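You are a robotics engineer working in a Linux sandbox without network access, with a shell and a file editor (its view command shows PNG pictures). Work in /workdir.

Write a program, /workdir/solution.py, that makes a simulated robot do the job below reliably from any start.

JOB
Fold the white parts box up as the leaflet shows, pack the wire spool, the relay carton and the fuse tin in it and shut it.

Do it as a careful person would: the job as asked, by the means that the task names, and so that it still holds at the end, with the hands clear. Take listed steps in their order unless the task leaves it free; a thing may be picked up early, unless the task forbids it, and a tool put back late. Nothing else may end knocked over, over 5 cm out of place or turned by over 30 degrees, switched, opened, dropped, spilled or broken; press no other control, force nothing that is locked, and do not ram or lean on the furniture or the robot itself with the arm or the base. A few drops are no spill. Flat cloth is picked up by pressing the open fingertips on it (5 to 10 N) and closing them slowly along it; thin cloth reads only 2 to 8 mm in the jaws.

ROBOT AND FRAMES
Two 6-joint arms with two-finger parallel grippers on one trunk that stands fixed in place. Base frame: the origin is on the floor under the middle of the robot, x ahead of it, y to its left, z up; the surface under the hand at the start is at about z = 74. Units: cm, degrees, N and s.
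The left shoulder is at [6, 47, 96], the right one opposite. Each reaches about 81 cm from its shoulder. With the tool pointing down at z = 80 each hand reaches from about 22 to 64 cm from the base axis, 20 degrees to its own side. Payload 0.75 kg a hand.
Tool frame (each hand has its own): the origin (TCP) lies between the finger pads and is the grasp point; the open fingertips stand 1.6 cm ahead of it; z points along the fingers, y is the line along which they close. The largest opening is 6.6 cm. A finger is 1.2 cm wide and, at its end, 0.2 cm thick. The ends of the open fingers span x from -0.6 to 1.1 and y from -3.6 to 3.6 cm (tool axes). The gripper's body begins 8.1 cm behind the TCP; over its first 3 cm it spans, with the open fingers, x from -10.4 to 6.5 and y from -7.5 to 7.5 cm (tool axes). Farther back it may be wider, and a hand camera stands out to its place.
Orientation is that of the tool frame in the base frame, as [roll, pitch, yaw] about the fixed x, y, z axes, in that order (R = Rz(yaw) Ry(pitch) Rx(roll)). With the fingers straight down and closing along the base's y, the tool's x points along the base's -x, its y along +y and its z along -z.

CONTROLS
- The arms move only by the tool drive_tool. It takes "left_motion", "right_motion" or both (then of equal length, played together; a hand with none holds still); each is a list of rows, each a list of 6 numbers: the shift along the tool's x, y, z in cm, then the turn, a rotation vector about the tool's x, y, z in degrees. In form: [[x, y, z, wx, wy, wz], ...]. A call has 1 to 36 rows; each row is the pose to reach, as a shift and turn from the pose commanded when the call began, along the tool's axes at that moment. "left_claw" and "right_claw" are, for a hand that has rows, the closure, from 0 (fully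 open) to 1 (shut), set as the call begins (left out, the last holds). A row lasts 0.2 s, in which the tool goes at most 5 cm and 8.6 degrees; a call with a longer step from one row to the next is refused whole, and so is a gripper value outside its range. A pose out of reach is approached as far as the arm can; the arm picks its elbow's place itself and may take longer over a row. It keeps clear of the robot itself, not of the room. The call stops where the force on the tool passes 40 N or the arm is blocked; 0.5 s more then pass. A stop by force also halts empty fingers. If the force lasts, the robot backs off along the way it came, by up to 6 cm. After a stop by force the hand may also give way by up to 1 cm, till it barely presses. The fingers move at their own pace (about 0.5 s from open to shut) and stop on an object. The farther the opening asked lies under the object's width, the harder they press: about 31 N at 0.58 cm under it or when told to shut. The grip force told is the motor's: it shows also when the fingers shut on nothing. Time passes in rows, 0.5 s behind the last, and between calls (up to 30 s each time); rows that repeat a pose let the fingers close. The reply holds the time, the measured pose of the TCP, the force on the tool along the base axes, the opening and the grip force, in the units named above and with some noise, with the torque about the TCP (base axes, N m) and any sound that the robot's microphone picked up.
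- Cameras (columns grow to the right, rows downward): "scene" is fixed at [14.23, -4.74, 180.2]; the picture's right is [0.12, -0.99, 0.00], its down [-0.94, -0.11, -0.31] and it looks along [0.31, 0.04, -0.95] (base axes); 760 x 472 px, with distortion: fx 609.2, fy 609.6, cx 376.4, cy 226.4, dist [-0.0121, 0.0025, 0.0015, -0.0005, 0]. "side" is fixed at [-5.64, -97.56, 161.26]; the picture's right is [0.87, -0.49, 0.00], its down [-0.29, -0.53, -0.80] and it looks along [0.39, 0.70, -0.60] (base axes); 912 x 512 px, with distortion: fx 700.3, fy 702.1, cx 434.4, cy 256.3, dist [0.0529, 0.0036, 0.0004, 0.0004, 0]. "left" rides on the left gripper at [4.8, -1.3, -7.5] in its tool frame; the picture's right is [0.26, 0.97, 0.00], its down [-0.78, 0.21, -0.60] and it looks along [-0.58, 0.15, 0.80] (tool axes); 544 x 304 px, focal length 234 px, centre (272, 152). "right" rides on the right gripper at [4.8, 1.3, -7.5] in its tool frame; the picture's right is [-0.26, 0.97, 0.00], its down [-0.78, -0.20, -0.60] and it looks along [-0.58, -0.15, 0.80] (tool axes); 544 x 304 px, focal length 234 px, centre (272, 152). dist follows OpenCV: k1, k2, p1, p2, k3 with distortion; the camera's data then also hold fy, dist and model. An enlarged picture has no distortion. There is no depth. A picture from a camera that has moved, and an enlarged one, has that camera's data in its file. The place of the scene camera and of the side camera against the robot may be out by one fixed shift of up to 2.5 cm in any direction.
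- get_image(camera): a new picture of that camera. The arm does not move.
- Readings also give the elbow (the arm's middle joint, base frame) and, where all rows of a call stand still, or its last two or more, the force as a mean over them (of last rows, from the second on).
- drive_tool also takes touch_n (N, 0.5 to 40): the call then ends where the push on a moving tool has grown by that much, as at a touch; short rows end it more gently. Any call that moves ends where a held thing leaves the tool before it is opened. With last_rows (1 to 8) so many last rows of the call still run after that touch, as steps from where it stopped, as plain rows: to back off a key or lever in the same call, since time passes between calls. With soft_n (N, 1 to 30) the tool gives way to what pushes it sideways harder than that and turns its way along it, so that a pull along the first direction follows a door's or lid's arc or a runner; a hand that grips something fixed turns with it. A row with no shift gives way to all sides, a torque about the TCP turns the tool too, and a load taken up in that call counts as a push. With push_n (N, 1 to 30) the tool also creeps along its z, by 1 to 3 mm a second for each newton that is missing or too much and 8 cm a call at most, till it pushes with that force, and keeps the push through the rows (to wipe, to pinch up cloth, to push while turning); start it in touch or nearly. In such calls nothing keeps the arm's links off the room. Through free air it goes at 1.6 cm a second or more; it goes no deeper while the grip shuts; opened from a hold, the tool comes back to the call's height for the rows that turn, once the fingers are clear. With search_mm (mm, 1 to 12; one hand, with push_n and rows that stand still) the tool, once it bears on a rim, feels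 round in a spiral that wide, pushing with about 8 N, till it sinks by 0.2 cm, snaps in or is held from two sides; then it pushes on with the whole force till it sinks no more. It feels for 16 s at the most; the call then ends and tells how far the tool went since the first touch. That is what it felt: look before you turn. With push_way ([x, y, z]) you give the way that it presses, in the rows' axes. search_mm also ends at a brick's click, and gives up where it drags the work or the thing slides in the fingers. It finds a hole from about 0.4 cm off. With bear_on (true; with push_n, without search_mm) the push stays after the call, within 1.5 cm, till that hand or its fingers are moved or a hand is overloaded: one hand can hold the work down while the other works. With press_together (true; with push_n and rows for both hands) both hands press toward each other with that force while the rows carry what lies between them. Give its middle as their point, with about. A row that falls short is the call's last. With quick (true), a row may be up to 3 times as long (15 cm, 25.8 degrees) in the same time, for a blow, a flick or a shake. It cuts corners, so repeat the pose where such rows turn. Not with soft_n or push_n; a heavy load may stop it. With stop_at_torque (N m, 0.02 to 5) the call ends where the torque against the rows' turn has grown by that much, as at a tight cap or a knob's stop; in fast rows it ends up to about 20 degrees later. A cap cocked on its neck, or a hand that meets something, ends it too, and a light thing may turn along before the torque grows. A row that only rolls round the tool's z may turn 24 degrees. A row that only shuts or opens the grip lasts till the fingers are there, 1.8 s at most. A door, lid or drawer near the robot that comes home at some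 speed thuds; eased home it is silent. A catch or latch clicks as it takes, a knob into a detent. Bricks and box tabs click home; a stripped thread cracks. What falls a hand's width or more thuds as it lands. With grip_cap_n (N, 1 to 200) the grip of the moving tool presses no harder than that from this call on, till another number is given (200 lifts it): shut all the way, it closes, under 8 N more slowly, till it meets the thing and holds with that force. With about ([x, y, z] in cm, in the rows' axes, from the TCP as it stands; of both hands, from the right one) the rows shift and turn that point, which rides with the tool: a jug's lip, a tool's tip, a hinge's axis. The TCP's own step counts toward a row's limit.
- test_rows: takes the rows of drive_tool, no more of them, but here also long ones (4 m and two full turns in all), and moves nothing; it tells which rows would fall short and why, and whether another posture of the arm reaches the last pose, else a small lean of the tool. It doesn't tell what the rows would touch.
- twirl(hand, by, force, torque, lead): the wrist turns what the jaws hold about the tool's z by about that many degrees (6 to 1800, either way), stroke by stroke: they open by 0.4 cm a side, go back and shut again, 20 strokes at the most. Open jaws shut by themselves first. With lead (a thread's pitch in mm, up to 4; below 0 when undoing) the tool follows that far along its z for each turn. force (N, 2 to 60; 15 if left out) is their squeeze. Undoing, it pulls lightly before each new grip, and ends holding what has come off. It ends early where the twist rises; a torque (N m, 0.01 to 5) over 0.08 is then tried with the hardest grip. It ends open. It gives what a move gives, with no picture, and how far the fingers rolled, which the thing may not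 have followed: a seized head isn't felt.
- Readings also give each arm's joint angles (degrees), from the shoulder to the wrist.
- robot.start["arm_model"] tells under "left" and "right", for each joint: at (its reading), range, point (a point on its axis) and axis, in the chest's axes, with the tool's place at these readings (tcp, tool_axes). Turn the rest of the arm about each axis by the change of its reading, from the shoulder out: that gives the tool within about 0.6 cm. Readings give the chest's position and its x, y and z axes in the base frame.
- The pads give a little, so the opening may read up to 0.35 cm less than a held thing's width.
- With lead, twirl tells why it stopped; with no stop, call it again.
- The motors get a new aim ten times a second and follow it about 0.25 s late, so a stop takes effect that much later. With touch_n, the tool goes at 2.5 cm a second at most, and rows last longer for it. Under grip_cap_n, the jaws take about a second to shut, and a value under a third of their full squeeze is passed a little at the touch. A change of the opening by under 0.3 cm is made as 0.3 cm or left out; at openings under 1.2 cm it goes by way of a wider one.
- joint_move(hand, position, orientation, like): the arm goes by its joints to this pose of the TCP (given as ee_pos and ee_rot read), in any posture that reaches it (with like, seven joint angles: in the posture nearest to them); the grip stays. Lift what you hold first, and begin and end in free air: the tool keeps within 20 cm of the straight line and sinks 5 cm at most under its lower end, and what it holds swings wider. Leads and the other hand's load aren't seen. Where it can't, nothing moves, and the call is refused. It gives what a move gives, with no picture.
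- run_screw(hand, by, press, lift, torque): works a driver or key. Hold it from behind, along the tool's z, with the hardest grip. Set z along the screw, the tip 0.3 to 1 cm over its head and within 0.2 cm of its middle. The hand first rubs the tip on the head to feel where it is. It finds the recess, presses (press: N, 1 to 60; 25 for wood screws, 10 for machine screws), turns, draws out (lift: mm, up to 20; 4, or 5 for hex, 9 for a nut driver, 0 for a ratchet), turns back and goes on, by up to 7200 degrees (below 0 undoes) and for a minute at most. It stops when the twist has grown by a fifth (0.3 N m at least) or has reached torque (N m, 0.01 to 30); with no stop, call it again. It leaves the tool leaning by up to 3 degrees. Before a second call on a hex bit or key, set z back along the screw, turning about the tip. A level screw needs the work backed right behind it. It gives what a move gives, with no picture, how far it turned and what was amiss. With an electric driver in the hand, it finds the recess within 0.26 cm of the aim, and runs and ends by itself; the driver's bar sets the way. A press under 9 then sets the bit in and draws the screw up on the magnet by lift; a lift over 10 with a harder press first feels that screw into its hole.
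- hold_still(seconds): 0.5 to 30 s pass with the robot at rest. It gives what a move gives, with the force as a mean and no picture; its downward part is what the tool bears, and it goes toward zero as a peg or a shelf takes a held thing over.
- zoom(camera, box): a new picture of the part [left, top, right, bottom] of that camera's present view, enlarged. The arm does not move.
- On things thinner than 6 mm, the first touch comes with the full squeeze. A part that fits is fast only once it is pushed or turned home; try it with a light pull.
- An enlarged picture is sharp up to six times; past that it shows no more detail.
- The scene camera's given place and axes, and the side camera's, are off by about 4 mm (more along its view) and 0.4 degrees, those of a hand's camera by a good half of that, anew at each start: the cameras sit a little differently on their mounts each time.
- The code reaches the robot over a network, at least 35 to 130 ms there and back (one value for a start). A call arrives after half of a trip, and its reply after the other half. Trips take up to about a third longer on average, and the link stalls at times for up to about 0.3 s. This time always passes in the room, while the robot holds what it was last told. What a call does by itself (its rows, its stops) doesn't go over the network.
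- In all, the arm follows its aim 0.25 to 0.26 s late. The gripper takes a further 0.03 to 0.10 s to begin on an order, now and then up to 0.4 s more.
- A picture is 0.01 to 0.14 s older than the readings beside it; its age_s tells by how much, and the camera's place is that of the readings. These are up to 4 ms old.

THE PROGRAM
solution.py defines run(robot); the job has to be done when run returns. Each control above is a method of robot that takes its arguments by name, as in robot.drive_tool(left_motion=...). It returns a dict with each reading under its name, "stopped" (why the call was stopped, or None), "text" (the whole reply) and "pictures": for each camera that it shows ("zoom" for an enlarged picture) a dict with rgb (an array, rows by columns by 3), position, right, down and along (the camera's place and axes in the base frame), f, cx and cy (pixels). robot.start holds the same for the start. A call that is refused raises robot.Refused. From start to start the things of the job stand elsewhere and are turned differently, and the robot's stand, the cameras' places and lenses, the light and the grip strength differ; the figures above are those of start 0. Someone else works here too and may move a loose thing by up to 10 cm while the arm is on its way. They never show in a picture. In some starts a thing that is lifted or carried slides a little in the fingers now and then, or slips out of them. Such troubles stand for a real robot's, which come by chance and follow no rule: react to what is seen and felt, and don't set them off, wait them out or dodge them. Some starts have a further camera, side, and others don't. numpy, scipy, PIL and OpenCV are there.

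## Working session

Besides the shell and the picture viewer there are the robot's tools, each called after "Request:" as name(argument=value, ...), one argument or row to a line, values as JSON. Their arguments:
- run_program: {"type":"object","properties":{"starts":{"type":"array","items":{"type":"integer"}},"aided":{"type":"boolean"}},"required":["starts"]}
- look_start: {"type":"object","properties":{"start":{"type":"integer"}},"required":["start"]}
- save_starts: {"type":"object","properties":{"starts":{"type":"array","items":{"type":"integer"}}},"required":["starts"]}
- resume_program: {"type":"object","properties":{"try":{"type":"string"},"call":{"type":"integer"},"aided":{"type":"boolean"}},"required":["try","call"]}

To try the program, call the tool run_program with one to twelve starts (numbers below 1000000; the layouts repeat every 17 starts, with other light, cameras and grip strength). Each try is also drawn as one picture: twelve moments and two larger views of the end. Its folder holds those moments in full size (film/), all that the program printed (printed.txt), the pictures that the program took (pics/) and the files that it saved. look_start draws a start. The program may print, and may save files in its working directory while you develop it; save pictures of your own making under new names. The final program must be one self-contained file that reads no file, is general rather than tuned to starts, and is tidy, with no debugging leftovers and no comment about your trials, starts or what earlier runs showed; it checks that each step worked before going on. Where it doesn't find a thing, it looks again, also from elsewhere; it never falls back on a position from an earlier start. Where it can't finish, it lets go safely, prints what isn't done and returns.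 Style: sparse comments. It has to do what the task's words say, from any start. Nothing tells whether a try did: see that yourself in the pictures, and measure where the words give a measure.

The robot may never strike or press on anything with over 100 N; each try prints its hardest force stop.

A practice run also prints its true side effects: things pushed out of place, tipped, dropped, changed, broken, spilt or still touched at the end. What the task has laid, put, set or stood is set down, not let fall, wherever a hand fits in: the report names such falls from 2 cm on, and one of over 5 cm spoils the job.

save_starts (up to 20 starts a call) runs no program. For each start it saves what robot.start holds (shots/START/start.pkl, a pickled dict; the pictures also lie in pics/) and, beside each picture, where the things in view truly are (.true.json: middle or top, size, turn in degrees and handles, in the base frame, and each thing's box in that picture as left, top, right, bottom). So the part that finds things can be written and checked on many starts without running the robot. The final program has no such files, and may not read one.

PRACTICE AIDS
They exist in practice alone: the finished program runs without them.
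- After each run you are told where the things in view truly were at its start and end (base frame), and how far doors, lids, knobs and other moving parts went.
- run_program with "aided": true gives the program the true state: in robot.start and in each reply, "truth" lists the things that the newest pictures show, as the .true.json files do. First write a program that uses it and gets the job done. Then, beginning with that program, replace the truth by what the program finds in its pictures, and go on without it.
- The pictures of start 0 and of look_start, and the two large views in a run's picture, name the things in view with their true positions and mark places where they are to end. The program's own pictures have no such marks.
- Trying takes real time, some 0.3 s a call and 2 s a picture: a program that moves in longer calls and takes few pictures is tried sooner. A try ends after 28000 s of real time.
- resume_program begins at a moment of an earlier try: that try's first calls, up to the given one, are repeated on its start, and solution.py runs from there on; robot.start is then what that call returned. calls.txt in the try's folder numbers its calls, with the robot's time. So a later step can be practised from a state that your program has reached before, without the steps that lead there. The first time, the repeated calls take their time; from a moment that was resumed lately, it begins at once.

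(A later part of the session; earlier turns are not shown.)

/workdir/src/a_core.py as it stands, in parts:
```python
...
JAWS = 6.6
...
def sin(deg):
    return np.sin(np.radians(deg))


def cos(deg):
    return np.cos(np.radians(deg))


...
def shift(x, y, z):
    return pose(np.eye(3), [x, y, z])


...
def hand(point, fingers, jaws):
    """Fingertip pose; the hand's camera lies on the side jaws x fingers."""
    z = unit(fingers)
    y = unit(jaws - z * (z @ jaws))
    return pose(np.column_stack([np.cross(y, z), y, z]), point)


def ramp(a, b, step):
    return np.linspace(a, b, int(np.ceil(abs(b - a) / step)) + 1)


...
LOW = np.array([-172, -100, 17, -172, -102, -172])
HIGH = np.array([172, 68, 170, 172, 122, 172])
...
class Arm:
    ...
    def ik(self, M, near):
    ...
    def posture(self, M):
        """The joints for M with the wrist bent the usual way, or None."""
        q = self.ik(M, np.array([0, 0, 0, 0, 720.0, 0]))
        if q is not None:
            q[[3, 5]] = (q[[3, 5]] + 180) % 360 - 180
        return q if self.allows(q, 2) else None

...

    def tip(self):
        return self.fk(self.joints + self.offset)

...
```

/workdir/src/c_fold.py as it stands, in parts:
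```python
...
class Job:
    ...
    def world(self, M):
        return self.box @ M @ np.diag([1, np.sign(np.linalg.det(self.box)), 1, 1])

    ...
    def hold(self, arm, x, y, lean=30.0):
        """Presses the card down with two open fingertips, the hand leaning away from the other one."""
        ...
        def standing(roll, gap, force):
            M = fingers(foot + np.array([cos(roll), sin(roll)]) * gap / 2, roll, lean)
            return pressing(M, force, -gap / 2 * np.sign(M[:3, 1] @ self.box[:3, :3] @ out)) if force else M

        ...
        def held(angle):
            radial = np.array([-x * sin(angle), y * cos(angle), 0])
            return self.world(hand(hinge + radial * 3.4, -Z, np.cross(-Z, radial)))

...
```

```bash
cd /workdir && cat src/c_fold.py && cat src/z_dev.py && cat dev/x3.py && cat dev/mk && cat dev/mock.py
```

```text
# ---------------------------------------------------------------- folding
# Box frame: origin on the table under the middle of the base, y towards the lid, x towards the robot.
# It is left-handed when the lid lies to the left, so that one choreography serves both cases.

CARD = 0.3


class Job:
    def __init__(self, rig):
        self.rig = rig
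        self.box = np.eye(4)
        self.front, self.rear = rig.arms

    def set_box(self, M):
        lid_left = M[1, 1] > 0
        self.box = M @ np.diag([-1 if lid_left else 1, 1, 1, 1])
        self.front, self.rear = self.rig.arms[::-1] if lid_left else self.rig.arms

    def world(self, M):
        return self.box @ M @ np.diag([1, np.sign(np.linalg.det(self.box)), 1, 1])

    def go(self, arm, way, **options):
        stopped = self.rig.move({arm: way}, **options)
        if stopped:
            raise Failed(f"the {arm.name} hand was stopped: {stopped}")

    def rise(self, arm, height, opening=None):
        M = arm.goal
        if M[2, 3] < TABLE + height:
            self.go(arm, [M, shift(0, 0, TABLE + height - M[2, 3]) @ M], opening=opening)

    def come(self, arm, M, height=9.0, opening=None):
        """Brings the hand over M."""
        self.rise(arm, height)
        stopped = self.rig.travel(arm, shift(0, 0, max(TABLE + height - M[2, 3], 0)) @ M, opening)
        if stopped:
            raise Failed(f"the {arm.name} hand was stopped: {stopped}")

    def park(self, arm):
        self.come(arm, parked(arm), 12)

    def drag(self, target):
        """Slides the flat blank to the target pose under the fingertips of both hands."""
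        start = self.box
        turn = rotvec(target[:3, :3] @ start[:3, :3].T)[2]
        stages = [pose(rot(Z, turn * t) @ start[:3, :3], start[:3, 3] * (1 - t) + target[:3, 3] * t)
                  for t in ramp(0, 1, 0.1)]
        holds = {}
        for arm, spot in ((self.front, (2, -10, CARD)), (self.rear, (2, 20, CARD))):
            points = [apply(B, spot) for B in stages]
            holds[arm] = upright(arm, points, np.cross(Z, points[0] - arm.shoulder))
            self.come(arm, holds[arm], 5, opening=0)
        self.rig.move({arm: [shift(0, 0, 1) @ M, M, pressing(M, 10), pressing(M, 10)] for arm, M in holds.items()}, step=1.5)
        ways = {}
        for arm, M in holds.items():
            spot = apply(np.linalg.inv(start), arm.tip()[:3, 3])
            points = np.array([apply(B, spot) for B in stages])
            ways[arm] = [(pose(M[:3, :3], p), np.r_[4.0 * unit(d + 1e-9) - 10 * Z, 0, 0, 0])
                         for p, d in zip(points[1:], np.diff(points, axis=0))]
        self.rig.move(ways, step=1.0)
        self.rig.move({arm: [pressing(arm.tip(), 4), arm.tip(), shift(0, 0, 5) @ arm.tip()] for arm in holds})
        self.box = target

    def wait(self, seconds):
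        self.rig.call("hold_still", seconds=seconds)

    def hold(self, arm, x, y, lean=30.0):
        """Presses the card down with two open fingertips, the hand leaning away from the other one."""
        away = 1 if arm is self.rear else -1
        M = self.world(hand([x, y, CARD + 0.55 * sin(lean)], [0, -away * sin(lean), -cos(lean)], -away * X))
        if np.linalg.norm(M - arm.goal) < 6:
            self.let_go(arm, 1.5)
        else:
            self.come(arm, M, 9, JAWS)
        self.go(arm, [shift(0, 0, 1.2) @ M, M, pressing(M, 8), pressing(M, 15)], step=1.5)

    def let_go(self, arm, height):
        M = arm.tip()
        self.go(arm, [M, M, shift(0, 0, height) @ M])

    def raise_panel(self, arm, hinge, out, width, facing, goal=None):
        """Picks a flat panel's edge up and, with a goal, bends the panel over to that angle.

        One fingertip stands on the card inside the hinge while the other takes the edge and the hand
        rolls inwards. The crease keeps part of that, so the next stroke takes the edge higher on the pad."""
        hinge, along = np.array([*hinge, 0.0]), np.cross(out, Z)
        own = np.sign(along @ (apply(np.linalg.inv(self.box), arm.shoulder) - hinge))

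        def face(angle, radius=width):
            return np.array([radius * cos(angle) + 0.15 * sin(angle), 0.15 + radius * sin(angle) - 0.15 * cos(angle)])

        def fingers(middle, roll, lean):
            down = (out * sin(roll) - Z * cos(roll)) * cos(lean) - along * own * sin(lean)
            p = hinge + out * middle[0] + Z * (middle[1] + 0.55 * sin(lean))
            return self.world(hand(p, down, (out * cos(roll) + Z * sin(roll)) * facing))

        foot = np.array([max(width + 0.5 - JAWS, -1.2), CARD])

        def standing(roll, gap, force):
            M = fingers(foot + np.array([cos(roll), sin(roll)]) * gap / 2, roll, lean)
            return pressing(M, force, -gap / 2 * np.sign(M[:3, 1] @ self.box[:3, :3] @ out)) if force else M

        for lean in range(2, 32, 2):
            if all(arm.posture(M) is not None for M in (shift(0, 0, 9) @ standing(0, JAWS, 0), standing(42, 6, 0))):
                break
        span = width - foot[0]
        self.come(arm, standing(-2.6, JAWS, 0), 9, span + 0.5)
        for level, roll, squeeze, force in ((-2.6, 24, 12, 18), (0, 40, 7, 15)):
            start = standing(level, span + 0.5, 0)
            self.go(arm, [shift(0, 0, 0.6) @ start, start, pressing(start, force * 0.6), pressing(start, force)], step=1.5)
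            self.go(arm, [standing(level, span, force)] * 4, opening=span - 0.9, cap=squeeze)
            if DEBUG: show(self, f'squeezed lean {lean} {span:.2f}', arm, [])
            self.go(arm, [standing(r, span - r * 0.008, force) for r in ramp(level, roll, 5)], opening=span - 1.2)
            if DEBUG: show(self, f'rolled', arm)
            self.wait(2)
            self.go(arm, [standing(roll, span + 0.5, 4)] * 2, opening=span + 0.5)
            self.go(arm, [shift(0, 0, 0.3) @ standing(r, span + 0.5, 0) for r in ramp(roll, 0, 6)])
        if DEBUG: show(self, f'let go', arm)
        if goal is None:
            return
        way = []
        for a in ramp(15, goal, 6):
            pad = face(a) - [0, 1.1] if a < 90 else face(a, width - 1.1) + [0.1 * (sin(a) - 1), 0]
            M = fingers(pad - [(span + 0.5) / 2, 0], 0, lean)
            push = self.box[:3, :3] @ (Z * cos(a) - out * sin(a)) * a * 0.018
            way.append((M, np.r_[push, 0, 0, 0]))
        self.go(arm, way)
        self.wait(10)
        if DEBUG: show(self, f'swept', arm)
        back = [M for M, _ in way[::-1] if M[2, 3] >= 0][:int((goal - 70) / 6)]
        self.go(arm, back + [shift(0, 0, 4) @ back[-1]])

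    def fold_ear(self, arm, x, y):
        """Takes the ear at corner (x, y) by its upper edge and turns it about its hinge."""
        hinge = np.array([8.65 * x, 7.32 * y, 3.6])

        def held(angle):
            radial = np.array([-x * sin(angle), y * cos(angle), 0])
            return self.world(hand(hinge + radial * 3.4, -Z, np.cross(-Z, radial)))

        self.come(arm, held(0), 9, 4.0)
        self.go(arm, [shift(*self.box[:3, 0] * x * 0.5) @ held(0)])
        self.go(arm, [held(0)] * 4, opening=0, cap=15)
        if DEBUG: show(self, f'ear taken', arm)
        self.go(arm, [held(a) for a in ramp(0, 153, 6)], turn=7)
        self.wait(10)
        if DEBUG: show(self, f'ear bent', arm)
        self.go(arm, [held(a) for a in ramp(153, 92, 6)], turn=7)
        self.go(arm, [held(92)] * 2 + [shift(0, 0, 5) @ held(92)], opening=2.5)


def upright(arm, points, jaws):
    """The steepest hand that reaches all the points; its pose at the first."""
    out = unit((np.mean(points, axis=0) - arm.shoulder) * [1, 1, 0])
    for lean in range(0, 50, 3):
        fingers = out * sin(lean) - Z * cos(lean)
        if all(arm.posture(hand(p + Z * up, fingers, jaws)) is not None for p in points for up in (0, 8)):
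            return hand(points[0], fingers, jaws)
    raise Failed(f"the {arm.name} hand cannot reach {np.round(points[0], 1)}")


def parked(arm):
    return hand([33, 36 * arm.side, TABLE + 24], -Z, Y)


# ---------------------------------------------------------------- development only
np.set_printoptions(precision=2, suppress=True, linewidth=200)
OFF={7:{'left':[-0.14,0.55-0.3,0.04,0.48,-0.7,-1.91],'right':[-0.87,-0.23+0.27,-0.07,2.24,1.38,-1.31]}}
LOG=open('out.txt','w'); TRUTH={}; TRACE=[]; PICS=[]
def log(*a): print(*a,file=LOG,flush=True)
_call=Rig.call
def _logged(self,control,**k):
    r=_call(self,control,**k); self.n=getattr(self,'n',0)+1; self.time=r.get('time_s')
    for t in r.get('truth') or []: TRUTH[t['name'].replace('white parts box ','')]=dict(t,n=self.n)
    extra=[l for l in r['text'].split('\n') if l.strip() and not l.startswith(('left_','right_','chest ','time_s','left joints','right joints','stops so far'))]
    if extra and control in('drive_tool','hold_still'): log('  !!',self.n,extra)
    st={a.name:dict(cmd=a.command,joints=a.joints,offset=a.offset.copy(),goal=a.goal,load=a.load,aim=a.aim,way=a.way,force=a.force,moment=r.get(a.name+'_moment'),opening=a.opening,read=a.read) for a in self.arms}
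    TRACE.append((control,st))
    for name,p in (r.get('pictures') or {}).items(): PICS.append(dict(n=self.n,cam=k.get('camera',name),zoom=name=='zoom',pic=p,arms=st,truth=dict(TRUTH)))
    return r
Rig.call=_logged
def dump():
    import pickle; pickle.dump(TRACE,open('trace.pkl','wb')); pickle.dump(PICS,open('log.pkl','wb'))
SHORT={'right side':'Rs','left side':'Ls','right front ear':'Rfe','left front ear':'Lfe','right back ear':'Rbe','left back ear':'Lbe','front wall':'fw','wall top':'wt','inner wall':'iw','back wall':'bw','lid':'lid','lid flap':'flap','right lid wing':'Rw','left lid wing':'Lw'}
def true_box():
    t=TRUTH['white parts box']; return pose(rot(Z,t['yaw']),[*t['centre'][:2],TABLE])
def show(job,tag,arm=None,cams=None,only=None):
    rig=job.rig
    for c in cams if cams is not None else [arm.name if arm else 'scene']: rig.call('get_image',camera=c)
    t=TRUTH['white parts box']; s=f"{rig.n} {tag}: {t['centre'][0]},{t['centre'][1]},{t['yaw']}"+(f" tilt {t['tilt']}" if t['tilt'] else '')+' '
    s+=' '.join(f"{SHORT[k]}{'' if v['n']>rig.n-len(cams or [1]) else '?'}={v['now']:.0f}" for k,v in sorted(TRUTH.items()) if 'now' in v and abs(v['now'])>0.7 and (only is None or SHORT[k] in only))
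    if arm:
        I=np.linalg.inv(job.box); M=arm.tip()
        s+=f" | {apply(I,M[:3,3]).round(1)} err {I[:3,:3]@(M-arm.goal)[:3,3]} r {(I[:3,:3]@rotvec(M[:3,:3]@arm.goal[:3,:3].T)).round(0)} F {(I[:3,:3]@arm.force).round(0)} op {arm.opening}"
    log(s)
def snap(job,cam,p,size):
    rig=job.rig; c=rig.robot.start['pictures'].get(cam) or CAMS[cam]; d=apply(job.box,p)-c['position']; z=d@c['along']
    u=c['cx']+c['f']*(d@c['right'])/z; v=c['cy']+c['f']*(d@c['down'])/z; h=c['f']*size/z/2; H,W=c['rgb'].shape[:2]; w=h*W/H
    u=np.clip(u,w,W-w); v=np.clip(v,h,H-h); rig.call('zoom',camera=cam,box=[int(b) for b in (u-w,v-h,u+w,v+h)])
CAMS={}
def begin(robot,n=7):
    for t in robot.start.get('truth') or []: TRUTH[t['name'].replace('white parts box ','')]=dict(t,n=0)
    rig=Rig(robot)
    for a in rig.arms: a.offset=np.array(OFF[n][a.name]); a.resume()
    job=Job(rig)
    if type(robot).__name__!='Mock':
        for c in ('scene','side'):
            if c not in (robot.start.get('pictures') or {}): CAMS[c]=rig.call('get_image',camera=c)['pictures'][c]
    robot.start.setdefault('pictures',{})
    job.set_box(true_box()); return job
def resee(job):
    if type(job.rig.robot).__name__!='Mock': job.rig.call('get_image',camera='scene'); job.set_box(true_box())
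DEBUG=True
def run(robot):
    job=begin(robot); rig=job.rig; F,L=job.front,job.rear
    try:
        for a in rig.arms: rig.place(a,parked(a))
        job.drag(pose(rot(Z,180),[39,2,TABLE])); resee(job)
        job.hold(L,-1.5,5)
        job.raise_panel(F,(8.65,-5),X,5.35,-1,138); show(job,'near')
        job.hold(L,1.5,5); resee(job)
        job.raise_panel(F,(-8.65,-5),-X,5.35,1,138); show(job,'far')
        job.hold(L,0,10); resee(job)
        job.fold_ear(F,1,-1); show(job,'ear')
        job.fold_ear(F,-1,-1); show(job,'ear'); snap(job,'scene',[0,-5,2],35)
    except Failed as e: log('FAILED',e); print(e)
    finally: dump()
#!/bin/bash
# mk experiment.py [mock start]
cd /workdir; cat src/[a-c]_*.py src/z_dev.py dev/$1 > solution.py; mkdir -p /tmp/mock; cd /tmp/mock; [ -n "$2" ] && python3 /workdir/dev/mock.py $2
"""kinematic stand-in for the robot: checks rows, limits, wrist flips"""
import sys,pickle,numpy as np,runpy
S=runpy.run_path('/workdir/solution.py'); globals().update({k:v for k,v in S.items() if not k.startswith('__')})
class Mock:
    class Refused(Exception): pass
    mock=True
    def __init__(s,n):
        s.start=pickle.load(open(f'/workdir/shots/{n}/start.pkl','rb')); s.a={h:Arm(h,s.start) for h in ('left','right')}
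        s.q={h:a.joints.copy() for h,a in s.a.items()}; s.c={h:a.read for h,a in s.a.items()}; s.op={h:6.6 for h in s.a}; s.n=0; s.t=0; s.hist=[]
        import json,glob
        s.start['truth']=[t for f in glob.glob(f'/workdir/shots/{n}/pics/*.true.json') for t in json.load(open(f))['things']]
    def reply(s):
        s.n+=1; r=dict(text='',stopped=None,time_s=round(s.t,1),pictures={})
        for h,a in s.a.items():
            q=s.q[h]+a.sag(s.q[h])[0]; M=a.fk(q)@UNTIP
            r.update({h+'_ee_pos':M[:3,3],h+'_ee_rot':Rotation.from_matrix(M[:3,:3]).as_euler('xyz',degrees=True),h+'_joint angles':np.insert(q,2,0),h+'_ft_force':[0,0,0],h+'_moment':[0,0,0],h+'_opening':s.op[h],h+'_gripper_force':0})
        return r
    def joint_move(s,hand,position,orientation,like):
        s.c[hand]=pose(Rotation.from_euler('xyz',orientation,degrees=True).as_matrix(),position); s.q[hand]=s.a[hand].ik(s.c[hand]@TIP,np.delete(like,2)); return s.reply()
    def drive_tool(s,**k):
        n=max(len(k.get(h+'_motion',[])) for h in s.a); C=dict(s.c); s.t+=0.2*n+0.8
        for i in range(n):
            for h,a in s.a.items():
                if h+'_motion' not in k: continue
                r=k[h+'_motion'][i]; M=C[h]@pose(Rotation.from_rotvec(r[3:],degrees=True).as_matrix(),r[:3]); q=a.ik(M@TIP,s.q[h])
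                if q is None: print('MOCK reach',s.n,h,M[:3,3]); continue
                if np.abs(q-s.q[h]).max()>22 or abs(q[4])<12 or q[2]<14.5: print('MOCK fast/singular',s.n,h,q.round(0))
                s.q[h]=q; s.c[h]=M
                if h+'_claw' in k: s.op[h]=6.6*(1-k[h+'_claw'])
            s.hist.append((s.n,{h:s.q[h].copy() for h in s.a}))
        return s.reply()
    def get_image(s,**k): return s.reply()
    zoom=hold_still=get_image
def body(a,q):
    M,p,_=a.chain(q+a.sag(q)[0]); P=[]
    for z,r in ((-3,1.3),(-5.5,2.8),(-13,3),(-17,3),(-21.5,4)): P.append([*apply(M,[0,0,z]),r])
    for y in (-6,-3,0,3,6): P.append([*apply(M,[-0.5,y,-10.2]),2.0])
    P.append([*apply(M,[5.3,-1.3*a.side,-9.6]),1.5])
    for x in (-5,-8.8): P.append([*apply(M,[x,0,-13.1]),2.6])
    for t in (0.25,0.5,0.75,1): P.append([*(p[3]+(p[2]-p[3])*t),3.5])
    return np.array(P)
if __name__=='__main__':
    m=Mock(int(sys.argv[1]))
    try: run(m)
    finally:
        w={}
        for n,q in m.hist:
            A,B=[body(m.a[h],q[h]) for h in m.a]; AB=np.vstack([A,B])
            g=(np.linalg.norm(A[:,None,:3]-B[None,:,:3],axis=2)-A[:,None,3]-B[None,:,3]).min()
            for k,v in (('hands',g-1.5),('table',(AB[:,2]-AB[:,3]-74).min()),('platform',(np.hypot(np.maximum(AB[:,0]-16,0),np.maximum(AB[:,2]-83.3,0))-AB[:,3]).min()-1.5),('leaflet',(60-AB[:,0]-AB[:,3]+0.3*(AB[:,2]-74))[np.abs(AB[:,1])<28].min(initial=9))):
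                if v<(-2 if k=='table' else 0): w.setdefault(k,{}); w[k][n]=min(w[k].get(n,0),round(float(v),1))
        print('calls',m.n,'time',round(m.t),w)
```

```bash
cd /workdir && ls v runs/021_start7 runs/021_start7/pics | head -80; cat dev/flat.py; cat dev/mont.py; cat runs/021_start7/out.txt | tail -30
```

```text
runs/021_start7:
calls.txt
film
film.png
log.pkl
out.txt
pics
printed.txt
solution.py
trace.pkl

runs/021_start7/pics:
053_scene.json
053_scene.png
054_side.json
054_side.png
058_scene.json
058_scene.png
065_left.json
065_left.png
068_left.json
068_left.png
070_left.json
070_left.png
073_left.json
073_left.png
075_left.json
075_left.png
077_left.json
077_left.png
080_left.json
080_left.png
082_left.json
082_left.png
085_left.json
085_left.png
087_left.json
087_left.png
089_left.json
089_left.png
092_left.json
092_left.png
094_left.json
094_left.png
096_left.json
096_left.png
103_left.json
103_left.png
105_left.json
105_left.png
107_left.json
107_left.png
109_left.json
109_left.png
111_left.json
111_left.png
114_left.json
114_left.png
116_left.json
116_left.png
119_left.json
119_left.png
121_left.json
121_left.png
123_left.json
123_left.png
128_left.json
128_left.png
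130_left.json
130_left.png

v:
blank.png
leaf.png
m.png
m0.png
m1.png
from lib0 import *
from scipy.optimize import least_squares
from scipy.ndimage import map_coordinates
HALF=[(0,-18.85),(2.9,-18.85),(3.05,-19.15),(6.25,-19.15),(6.4,-18.85),(8.1,-18.85),(8.4,-13.1),(8.82,-13.1),None,(9.0,-13.35),(12.8,-13.35),(13.8,-11.3),(13.8,-7.4),None,(14.0,-7.4),(14.0,7.4),None,(13.8,7.4),(13.8,11.3),(12.8,13.35),(9.0,13.35),None,(8.9,13.9),(10.0,14.5),(11.6,16.5),(12.7,18.7),(12.7,25.0),(8.3,26.7),None,(7.75,27.4),(6.6,31.85),(0,31.85)]
def samples(half=HALF,step=0.5):
    P=[];N=[];I=[]
    for s in (1,-1):
        for k,(a,b) in enumerate(zip(half,half[1:])):
            if a is None or b is None: continue
            a=np.array(a,float);b=np.array(b,float);L=np.linalg.norm(b-a)
            if L<0.9: continue
            n=np.array([(b-a)[1],-(b-a)[0]])/L
            for t in np.arange(0.35,L-0.3,step):
                p=a+(b-a)*t/L; P.append([s*p[0],p[1],0]); N.append([s*n[0],n[1],0]); I.append((k,t/L))
    return np.array(P),np.array(N),np.array(I)
def cam_pose(p): return T(np.column_stack([p['right'],p['down'],p['along']]),p['position'])
def proj(p,C,P):
    d=(P-C[:3,3])@C[:3,:3]; z=np.maximum(d[:,2],0.5); x=d[:,0]/z; y=d[:,1]/z
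    if 'dist' in p:
        k1,k2,p1,p2,k3=p['dist']; r=x*x+y*y; g=1+k1*r+k2*r*r
        x,y=x*g+2*p1*x*y+p2*(r+2*x*x),y*g+p1*(r+2*y*y)+2*p2*x*y
    return np.column_stack([p['cx']+p['f']*x-0.5,p['cy']+p.get('fy',p['f'])*y-0.5])
def find(p,C,P,N,rad):
    im=p['rgb'].astype('f4'); H,W=im.shape[:2]
    b=cv2.GaussianBlur(im[...,2],(0,0),0.7); mx=im.max(2)
    u=proj(p,C,P); tg=proj(p,C,P+np.cross([0,0,1],N)*0.1)-u; n=np.column_stack([tg[:,1],-tg[:,0]]); n/=np.linalg.norm(n,axis=1)[:,None]+1e-9
    n*=np.sign(((proj(p,C,P+N*0.1)-u)*n).sum(1))[:,None]
    s=np.arange(-rad-3,rad+3.1,0.5); xy=u[:,None]+n[:,None]*s[None,:,None]
    v=map_coordinates(b,[xy[...,1],xy[...,0]],order=1,mode='nearest'); m=map_coordinates(mx,[xy[...,1],xy[...,0]],order=1,mode='nearest')
    g=v[:,:-2]-v[:,2:]; g[:,:5]=0; g[:,-5:]=0; k=g.argmax(1); r=np.arange(len(k))
    k=np.clip(k,5,g.shape[1]-6); a,bb,c=g[r,k-1],g[r,k],g[r,k+1]; off=s[k+1]+0.25*(a-c)/np.minimum(a-2*bb+c,-1e-6)
    out=m[r,np.minimum(k+12,len(s)-1)]; ins=v[r,k-4]
    ok=(bb>10)&(out>0.3*ins)&(ins>60)&(u[:,0]>4)&(u[:,0]<W-4)&(u[:,1]>4)&(u[:,1]<H-4)&(((P-C[:3,3])@C[:3,2])>2)&(np.abs(off)<rad)
    return u+n*off[:,None],n,ok
def upd(C,x): return C@T(cv2.Rodrigues(x[3:])[0],x[:3])
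def fit(p,B,P,N,C=None,rads=(30,20,10,5,3,3)):
    C=cam_pose(p) if C is None else C; Pw=P@B[:3,:3].T+B[:3,3]; Nw=N@B[:3,:3].T; C0=C.copy()
    for rad in rads:
        q,n,ok=find(p,C,Pw,Nw,rad)
        f=lambda x:np.r_[((proj(p,upd(C,x),Pw[ok])-q[ok])*n[ok]).sum(1),(upd(C,x)[:3,3]-C0[:3,3])*(1 if rad>8 else .1)]
        r=least_squares(f,np.zeros(6),loss='cauchy',f_scale=rad/6); C=upd(C,r.x)
    return C,q,n,ok,r.fun[:-3]
import cv2,numpy as np,sys,glob
def mont(ims,cols,w=None,out='/workdir/v/m.png',labels=None):
    ims=[cv2.imread(i) if isinstance(i,str) else i for i in ims]
    w=w or ims[0].shape[1]; h=int(w*0.622)
    o=[]
    for k,i in enumerate(ims):
        s=min(w/i.shape[1],h/i.shape[0]); j=cv2.resize(i,None,fx=s,fy=s,interpolation=cv2.INTER_AREA if s<1 else cv2.INTER_CUBIC); c=np.zeros((h,w,3),np.uint8); c[:j.shape[0],:j.shape[1]]=j[:h,:w]
        if labels: cv2.putText(c,str(labels[k]),(4,16),0,0.5,(0,255,0),1)
        o.append(c)
    while len(o)%cols: o.append(o[0]*0)
    cv2.imwrite(out,np.vstack([np.hstack(o[r:r+cols]) for r in range(0,len(o),cols)]))
def gam(i,g): return (255*(i/255.)**g).astype(np.uint8)
if __name__=='__main__':
    run=glob.glob(f'/workdir/runs/{int(sys.argv[1]):03d}_*')[0]; cols=int(sys.argv[2]); w=int(sys.argv[3]); g=float(sys.argv[4])
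    fs=sorted(glob.glob(run+'/pics/*.png'))
    if len(sys.argv)>5:
        sel=[]
        for a in sys.argv[5:]:
            if a.isdigit(): sel+=[f for f in fs if int(f.split('/')[-1].split('_')[0])==int(a)]
            elif '-' in a: lo,hi=map(int,a.split('-')); sel+=[f for f in fs if lo<=int(f.split('/')[-1].split('_')[0])<=hi]
            else: sel+=[f for f in fs if a in f.split('/')[-1] and not f.split('/')[-1].startswith('000')]
        fs=sel
    mont([gam(cv2.imread(f),g) for f in fs],cols,w,labels=[f.split('/')[-1][:-4] for f in fs])
11 under: 40.9,2.7,-178.0 Lbe=1 Rs=38 | [13.6 -4.   1.9] err [0.41 0.01 0.12] r [-0. -0.  0.] F [ 3. -5.  4.] op 0.0
13 at 98: 40.9,2.7,-178.0 Rs=90 | [ 8.9 -3.9  5.1] err [0.55 0.12 0.12] r [ 0. -0. -1.] F [ 5. -5.  3.] op 0.0
15 free: 40.9,2.7,-178.0 Rs=45
17 at 98: 40.9,2.7,-178.0 Rs=90 | [ 8.9 -3.9  5.1] err [0.58 0.11 0.15] r [ 0. -0. -0.] F [ 5. -4.  3.] op 0.0
19 free: 40.9,2.7,-178.0 Rs=47
21 at 98: 40.9,2.7,-178.0 Rs=91 | [ 8.7 -3.8  5.3] err [0.37 0.21 0.37] r [ 0.  0. -0.] F [ 5. -5.  5.] op 0.0
23 free: 40.9,2.7,-178.0 Rs=49
25 at 98: 40.9,2.7,-178.0 Rs=91 | [ 8.8 -3.9  5.1] err [0.5  0.13 0.17] r [ 0. -0. -1.] F [ 6. -4.  2.] op 0.0
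27 held 10: 40.9,2.7,-178.0 Rs=93 | [ 8.6 -3.9  5.1] err [0.3  0.13 0.15] r [ 0. -0. -0.] F [ 4. -3.  3.] op 0.0
29 free: 40.9,2.7,-178.0 Rs=54
31 at 98: 40.9,2.7,-178.0 Rs=90 | [ 8.8 -3.7  5.3] err [0.46 0.25 0.38] r [ 0. -0. -1.] F [ 4. -4.  3.] op 0.0
33 held 30: 41.0,2.7,-178.0 Rs=94 | [ 8.4 -3.7  5.3] err [0.02 0.26 0.32] r [ 0. -0. -0.] F [ 2. -1.  3.] op 0.0
35 free: 41.0,2.7,-178.0 Rs=55
37 at 98: 41.0,2.7,-178.0 Rs=90 | [ 8.8 -3.8  5.2] err [0.44 0.22 0.24] r [ 0.  0. -0.] F [ 4. -4.  4.] op 0.0
41 held 90: 41.0,2.7,-178.0 Rs=95 | [ 8.3 -3.7  5.2] err [0.01 0.28 0.21] r [0. 0. 0.] F [ 2. -1.  3.] op 0.0
43 free: 41.0,2.7,-178.0 Rs=55
45 at 135: 41.0,2.7,-178.0 Rs=123 | [ 6.2 -3.5  4.1] err [0.7  0.49 0.34] r [ 0. -0. -1.] F [ 4. -2.  3.] op 0.0
47 free: 41.0,2.7,-178.0 Rs=64
49 at 135: 41.0,2.7,-178.0 Rs=125 | [ 6.1 -3.7  4.1] err [0.58 0.32 0.27] r [ 0. -0. -0.] F [ 4. -3.  3.] op 0.0
51 free: 41.0,2.7,-178.0 Rs=67
53 at 135: 41.0,2.7,-178.0 Rs=126 | [ 6.  -3.6  4. ] err [0.52 0.35 0.25] r [ 0. -0. -0.] F [ 4. -4.  3.] op 0.0
55 held 10: 41.1,2.7,-178.0 Rs=127 | [ 5.9 -3.6  4. ] err [0.39 0.4  0.23] r [ 0. -0. -0.] F [ 4. -2.  2.] op 0.0
57 free: 41.1,2.7,-178.0 Rs=75
59 at 135: 41.1,2.7,-178.0 Rs=125 | [ 6.  -3.7  4.1] err [0.5  0.29 0.33] r [ 0. -0. -0.] F [ 3. -3.  1.] op 0.0
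62 held 60: 41.1,2.7,-178.0 Rs=129 | [ 5.7 -3.7  4. ] err [0.18 0.31 0.16] r [ 0. -0. -0.] F [ 1. -0.  2.] op 0.0
64 free: 41.1,2.7,-178.0 Rs=76
```

View /workdir/start0/pics/000_side.png

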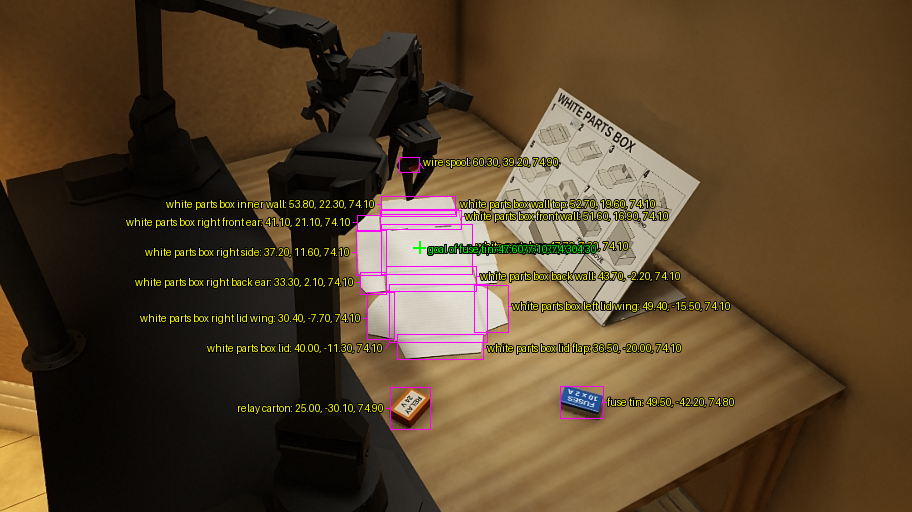

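View /workdir/v/leaf.png

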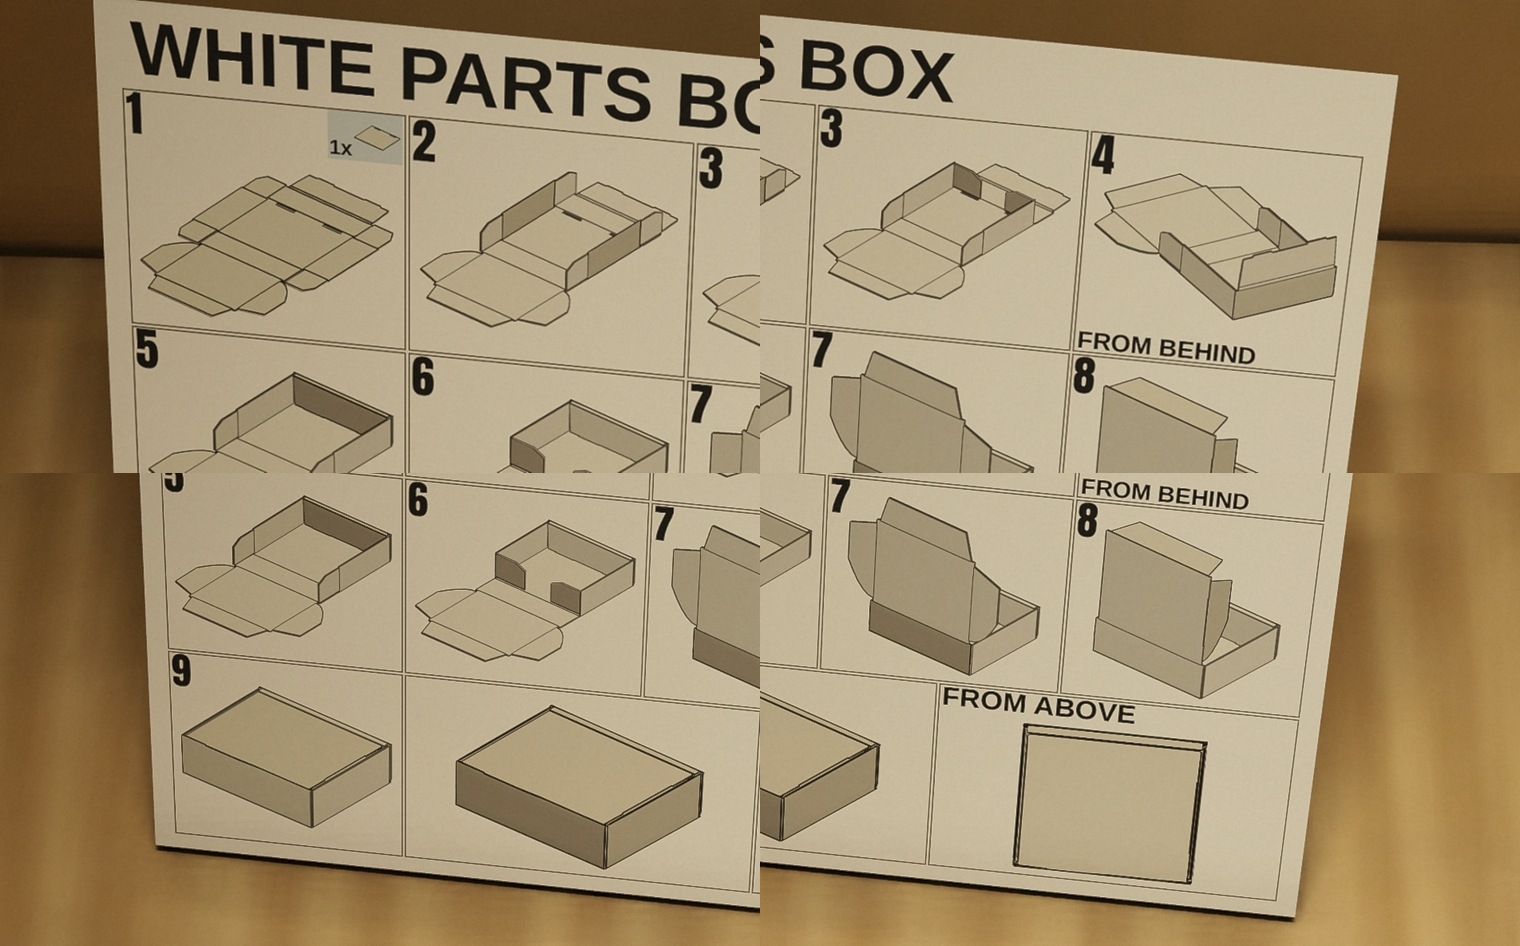

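```bash
cd /workdir && python3 - <<'E'
import re
s=open('src/c_fold.py').read()
s=s.replace("(shift(0, 0, 9) @ standing(0, JAWS, 0), standing(42, 6, 0))","(shift(0, 0, 10) @ standing(-6, JAWS, 0), standing(44, 6, 0))")
open('src/c_fold.py','w').write(s)
s=open('dev/x3.py').read()
s=s.replace("job.hold(L,-1.5,5)","job.hold(L,-1.5,6.5)").replace("job.hold(L,1.5,5)","job.hold(L,1.5,6.5)")
open('dev/x3.py','w').write(s)
E
dev/mk x3.py 7; cat /tmp/mock/out.txt
```

```text
the left hand cannot reach [32.5  6.7 77.6]
calls 63 time 98 {'hands': {21: 0}}
14 squeezed lean 2 6.10: 46.0,-1.4,172.0  | [11.8 -6.5 -1.9] err [ 0.87 -1.49 -2.1 ] r [-3. -3.  1.] F [0. 0. 0.] op 5.199999999999999
16 rolled: 46.0,-1.4,172.0  | [10.6 -6.4 -0.8] err [ 0.05 -1.42 -2.28] r [-3. -0. -0.] F [0. 0. 0.] op 4.8999999999999995
21 squeezed lean 2 6.10: 46.0,-1.4,172.0  | [11.6 -6.2 -1.5] err [ 0.66 -1.24 -1.8 ] r [-2. -2.  1.] F [0. 0. 0.] op 5.199999999999999
23 rolled: 46.0,-1.4,172.0  | [ 9.8 -6.3 -0.2] err [-0.34 -1.33 -2.36] r [-3.  1. -1.] F [0. 0. 0.] op 4.8999999999999995
27 let go: 46.0,-1.4,172.0  | [11.3 -5.1  1. ] err [ 0.1  -0.09  0.42] r [0. 0. 0.] F [0. 0. 0.] op 6.6
30 swept: 46.0,-1.4,172.0  | [ 1.6 -5.6  2.6] err [-0.65 -0.57 -0.55] r [-1.  0.  0.] F [0. 0. 0.] op 6.6
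32 near: 46.0,-1.4,172.0 
38 squeezed lean 8 6.10: 46.0,-1.4,172.0  | [-10.4  -6.4  -1.7] err [ 0.5  -1.36 -1.97] r [-3. -0. -1.] F [0. 0. 0.] op 5.199999999999999
40 rolled: 46.0,-1.4,172.0  | [-9.  -6.3 -0.7] err [ 1.6  -1.3  -2.25] r [-3. -3.  1.] F [0. 0. 0.] op 4.8999999999999995
45 squeezed lean 8 6.10: 46.0,-1.4,172.0  | [-10.4  -6.1  -1.1] err [ 0.52 -1.09 -1.5 ] r [-2. -0. -1.] F [0. 0. 0.] op 5.199999999999999
47 rolled: 46.0,-1.4,172.0  | [-8.8 -6.   0.4] err [ 1.31 -0.97 -1.86] r [-1. -3.  1.] F [0. 0. 0.] op 4.8999999999999995
51 let go: 46.0,-1.4,172.0  | [-11.2  -5.2   0.3] err [-0.02 -0.2  -0.4 ] r [-0. -0.  0.] F [0. 0. 0.] op 6.6
54 swept: 46.0,-1.4,172.0  | [-1.4 -4.8  3.6] err [0.85 0.25 0.38] r [ 0. -1.  0.] F [0. 0. 0.] op 6.6
56 far: 46.0,-1.4,172.0 
63 ear taken: 46.0,-1.4,172.0  | [  8.4 -10.8   3.4] err [-0.25 -0.09 -0.21] r [-0. -0.  0.] F [0. 0. 0.] op 0.0
FAILED the left hand cannot reach [32.5  6.7 77.6]
```

```bash
cd /workdir && python3 - <<'E'
s=open('src/a_core.py').read()
s=s.replace('''    def tip(self):
''','''    def room(self, way):
        """The least distance in degrees from a joint's limit along the way."""
        q, least = self.posture(way[0]), np.inf
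        for M in way:
            q = None if q is None else self.ik(M, q)
            if q is None:
                return -np.inf
            least = min(least, (q - self.offset - LOW).min(), (HIGH - q + self.offset).min())
        return least

    def tip(self):
''')
open('src/a_core.py','w').write(s)
s=open('src/c_fold.py').read()
s=s.replace('''        def held(angle):
            radial = np.array([-x * sin(angle), y * cos(angle), 0])
            return self.world(hand(hinge + radial * 3.4, -Z, np.cross(-Z, radial)))

''','''        def held(angle, facing=None):
            radial = np.array([-x * sin(angle), y * cos(angle), 0])
            return self.world(hand(hinge + radial * 3.4, -Z, np.cross(Z, radial) * (facing or way_round)))

        way_round = max((1, -1), key=lambda f: arm.room([held(a, f) for a in ramp(0, 153, 20)]))
''')
open('src/c_fold.py','w').write(s)
E
dev/mk x3.py 7; tail -8 /tmp/mock/out.txt
```

```text
calls 82 time 136 {'hands': {21: 0}}
54 swept: 46.0,-1.4,172.0  | [-1.4 -4.8  3.6] err [0.85 0.25 0.38] r [ 0. -1.  0.] F [0. 0. 0.] op 6.6
56 far: 46.0,-1.4,172.0 
64 ear taken: 46.0,-1.4,172.0  | [  8.4 -10.8   3.4] err [-0.25 -0.09 -0.19] r [-0. -0.  0.] F [0. 0. 0.] op 0.0
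67 ear bent: 46.0,-1.4,172.0  | [ 7.2 -4.3  3.3] err [ 0.1  -0.01 -0.26] r [-0. -0. -0.] F [0. 0. 0.] op 0.0
70 ear: 46.0,-1.4,172.0 
75 ear taken: 46.0,-1.4,172.0  | [ -8.5 -10.5   4.4] err [0.12 0.19 0.8 ] r [0. 1. 0.] F [0. 0. 0.] op 0.0
78 ear bent: 46.0,-1.4,172.0  | [-7.1 -4.4  3.3] err [-0.03 -0.1  -0.32] r [-0. -0.  0.] F [0. 0. 0.] op 0.0
81 ear: 46.0,-1.4,172.0 
```

Request:
run_program(
  starts=[7],
  aided=true,
)

```text
start 7: the program ran to its end; ended at 197 s after 85 calls; force stops 0; side effects: parcel back is still touched; picture: runs/022_start7/film.png
truly, at the start (base frame, cm): white parts box middle [46.0, -1.4, 74.1], turned 172.0 degrees; wire spool middle [38.2, 43.4, 74.9], turned 162.0 degrees; white parts box inside top [45.9, -1.6, 74.3], turned 172.0 degrees; relay carton middle [58.8, -34.5, 74.9], turned 71.0 degrees; fuse tin middle [65.6, -20.0, 74.8], turned 46.0 degrees; white parts box right front ear middle [36.2, 10.3, 74.1], turned to -0.0 degrees (shut 90.0, open 0.0); white parts box right lid wing middle [32.9, -20.2, 74.1], turned to 0.0 degrees (shut 90.0, open 0.0); white parts box lid middle [43.1, -21.4, 74.1], turned to 0.0 degrees (shut 90.0, open 0.0); white parts box right side middle [34.8, 0.2, 74.1], turned to -0.0 degrees (shut 90.0, open 0.0); white parts box lid flap middle [41.8, -30.6, 74.1], turned to 0.0 degrees (shut 90.0, open 0.0); white parts box wall top middle [47.9, 11.7, 74.1], turned to -0.0 degrees (shut 90.0, open 0.0); white parts box front wall middle [47.4, 8.8, 74.1], turned to -0.0 degrees (shut 90.0, open 0.0); white parts box right back ear middle [33.3, -10.0, 74.1], turned to 0.0 degrees (shut 90.0, open 0.0); white parts box inner wall middle [48.3, 14.7,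 74.1], turned to -0.0 degrees (shut 90.0, open 0.0); white parts box back wall middle [44.5, -11.7, 74.1], turned to -0.0 degrees (shut 90.0, open 0.0); white parts box left lid wing middle [53.2, -23.1, 74.1], turned to 0.0 degrees (shut 90.0, open 0.0)
truly, at the end (base frame, cm): white parts box middle [39.6, 1.7, 74.1], turned 178.0 degrees; wire spool middle [38.2, 43.4, 74.9], turned 162.0 degrees; white parts box inside top [39.6, 1.5, 74.3], turned 178.0 degrees; relay carton middle [58.8, -34.5, 74.9], turned 71.0 degrees; fuse tin middle [65.6, -20.0, 74.8], turned 46.0 degrees; white parts box back wall middle [39.3, -8.7, 74.1], turned to 0.0 degrees (shut 90.0, open 0.0); white parts box lid middle [39.0, -18.5, 74.2], turned to 0.1 degrees (shut 90.0, open 0.0); white parts box right back ear middle [30.1, -8.3, 76.7], turned to -0.1 degrees (shut 90.0, open 0.0); white parts box left back ear middle [50.6, -9.0, 74.2], turned to 0.2 degrees (shut 90.0, open 0.0); white parts box front wall middle [39.9, 12.0, 74.2], turned to 0.1 degrees (shut 90.0, open 0.0); white parts box left front ear middle [51.2, 11.5, 74.2], turned to 0.0 degrees (shut 90.0, open 0.0); white parts box wall top middle [40.0, 15.0, 74.2], turned to 0.1 degrees (shut 90.0, open 0.0); white parts box right front ear middle [33.6, 9.2, 77.3], turned to 90.2 degrees (shut 90.0, open 0.0); white parts box left side middle [50.9, 1.3, 74.2], turned to 0.1 degrees (shut 90.0, open 0.0); white parts box left lid wing middle [49.2, -19.1, 74.2], turned to 0.1 degrees (shut 90.0, open 0.0); white parts box right side middle [30.5, 1.9, 76.8], turned to 79.2 degrees (shut 90.0, open 0.0)
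truly, parts that move: white parts box right front ear turns from 90 (shut) to 0 (open) degrees: -0 at the start, -0 to 151.2 on the way, 90.2 at the end; white parts box right lid wing turns from 90 (shut) to 0 (open) degrees: 0 at the start, 0 to 0.2 on the way, 0.1 at the end; white parts box lid turns from 90 (shut) to 0 (open) degrees: 0 at the start, -0.2 to 0.1 on the way, 0.1 at the end; white parts box right side turns from 90 (shut) to 0 (open) degrees: -0 at the start, -0 to 133.8 on the way, 79.2 at the end; white parts box lid flap turns from 90 (shut) to 0 (open) degrees: 0 at the start, 0 to 0.2 on the way, 0.2 at the end; white parts box wall top turns from 90 (shut) to 0 (open) degrees: -0 at the start, -0 to 0.2 on the way, 0.1 at the end; white parts box front wall turns from 90 (shut) to 0 (open) degrees: -0 at the start, -0 to 0.1 on the way, 0.1 at the end; white parts box right back ear turns from 90 (shut) to 0 (open) degrees: 0 at the start, -0.1 to 0.1 on the way, -0.1 at the end
```

```bash
cd /workdir && cat runs/022_start7/out.txt; python3 dev/mont.py 22 4 400 0.8
```

```text
15 squeezed lean 2 6.10: 39.7,1.8,178.0  | [11.  -5.1  0.2] err [ 0.09 -0.1   0.03] r [-0. -1.  0.] F [ 1. -2. 18.] op 5.42
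17 rolled: 39.7,1.8,178.0 Rs=26 | [10.8 -5.1  1.4] err [ 0.23 -0.12 -0.16] r [-1.  0. -1.] F [ 6. -5. 21.] op 5.19
22 squeezed lean 2 6.10: 39.7,1.8,178.0 Rs=8 | [10.9 -5.2  0.3] err [-0.08 -0.17 -0.02] r [-0. -0.  0.] F [ 1. -5. 16.] op 5.69
24 rolled: 39.7,1.8,178.0 Rs=49 | [10.2 -5.1  2. ] err [ 0.08 -0.14 -0.18] r [-1.  1. -1.] F [ 6. -6. 20.] op 5.3
28 let go: 39.7,1.8,178.0 Rs=24 | [11.5 -4.8  0.7] err [0.29 0.16 0.03] r [-0. -0. -0.] F [-2.  4. -3.] op 6.59
31 swept: 39.7,1.8,178.0 Rs=134 | [ 2.4 -4.6  3.2] err [0.11 0.41 0.08] r [ 0.  0. -1.] F [ 5. -1.  2.] op 6.59
33 near: 39.7,1.8,178.0 Rs=79
40 squeezed lean 12 6.10: 39.7,1.8,178.0 Rs=79 | [-11.1  -5.2   0.2] err [-0.11 -0.16 -0.06] r [-1.  1. -1.] F [-3.  5. 12.] op 6.01
42 rolled: 39.7,1.7,178.0 Rs=79 | [-10.4  -5.2   1.3] err [ 0.22 -0.23 -0.31] r [-1. -1. -0.] F [-4.  3. 12.] op 4.84
47 squeezed lean 12 6.10: 39.7,1.7,178.0 Rs=79 | [-10.4  -4.9   0.3] err [ 0.53  0.08 -0.12] r [-1.  0. -2.] F [-1.  2. 13.] op 5.34
49 rolled: 39.7,1.7,178.0 Rs=79 | [-9.5 -4.9  1.9] err [ 0.63  0.12 -0.38] r [-0. -1.  1.] F [ 2. -0. 12.] op 4.88
53 let go: 39.7,1.7,178.0 Rs=79 | [-11.1  -4.9   0.5] err [ 0.1   0.06 -0.19] r [-0. -0. -0.] F [ 6. -4.  1.] op 6.55
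56 swept: 39.7,1.7,178.0 Rs=79 | [-1.5 -4.7  2.9] err [ 0.76  0.29 -0.33] r [-0. -1. -0.] F [-3.  1. -1.] op 6.55
58 far: 39.7,1.7,178.0 Rs=79
67 ear taken: 39.6,1.7,178.0 Rfe=5 Rs=81 | [  8.6 -10.6   3.6] err [-0.08  0.16 -0.01] r [-0. -0. -0.] F [ 1. -1. -0.] op 1.52
70 ear bent: 39.6,1.7,178.0 Rfe=151 Rs=89 | [ 7.  -4.3  3.6] err [-0.13 -0.01  0.01] r [-0. -0.  1.] F [ 2. -3.  2.] op 0.23
73 ear: 39.6,1.7,178.0 Rfe=90 Rs=79
78 ear taken: 39.6,1.7,178.0 Rfe?=90 Rs=79 | [ -8.6 -10.9   3.5] err [ 0.08 -0.23 -0.08] r [-0. -0.  0.] F [-3.  3. -1.] op 1.25
81 ear bent: 39.6,1.7,178.0 Rfe=90 Rs=79 | [-7.1 -4.2  3.5] err [-0.04  0.07 -0.1 ] r [-0. -0.  0.] F [ 3. -2. -0.] op 0.0
84 ear: 39.6,1.7,178.0 Rfe=90 Rs=79
```

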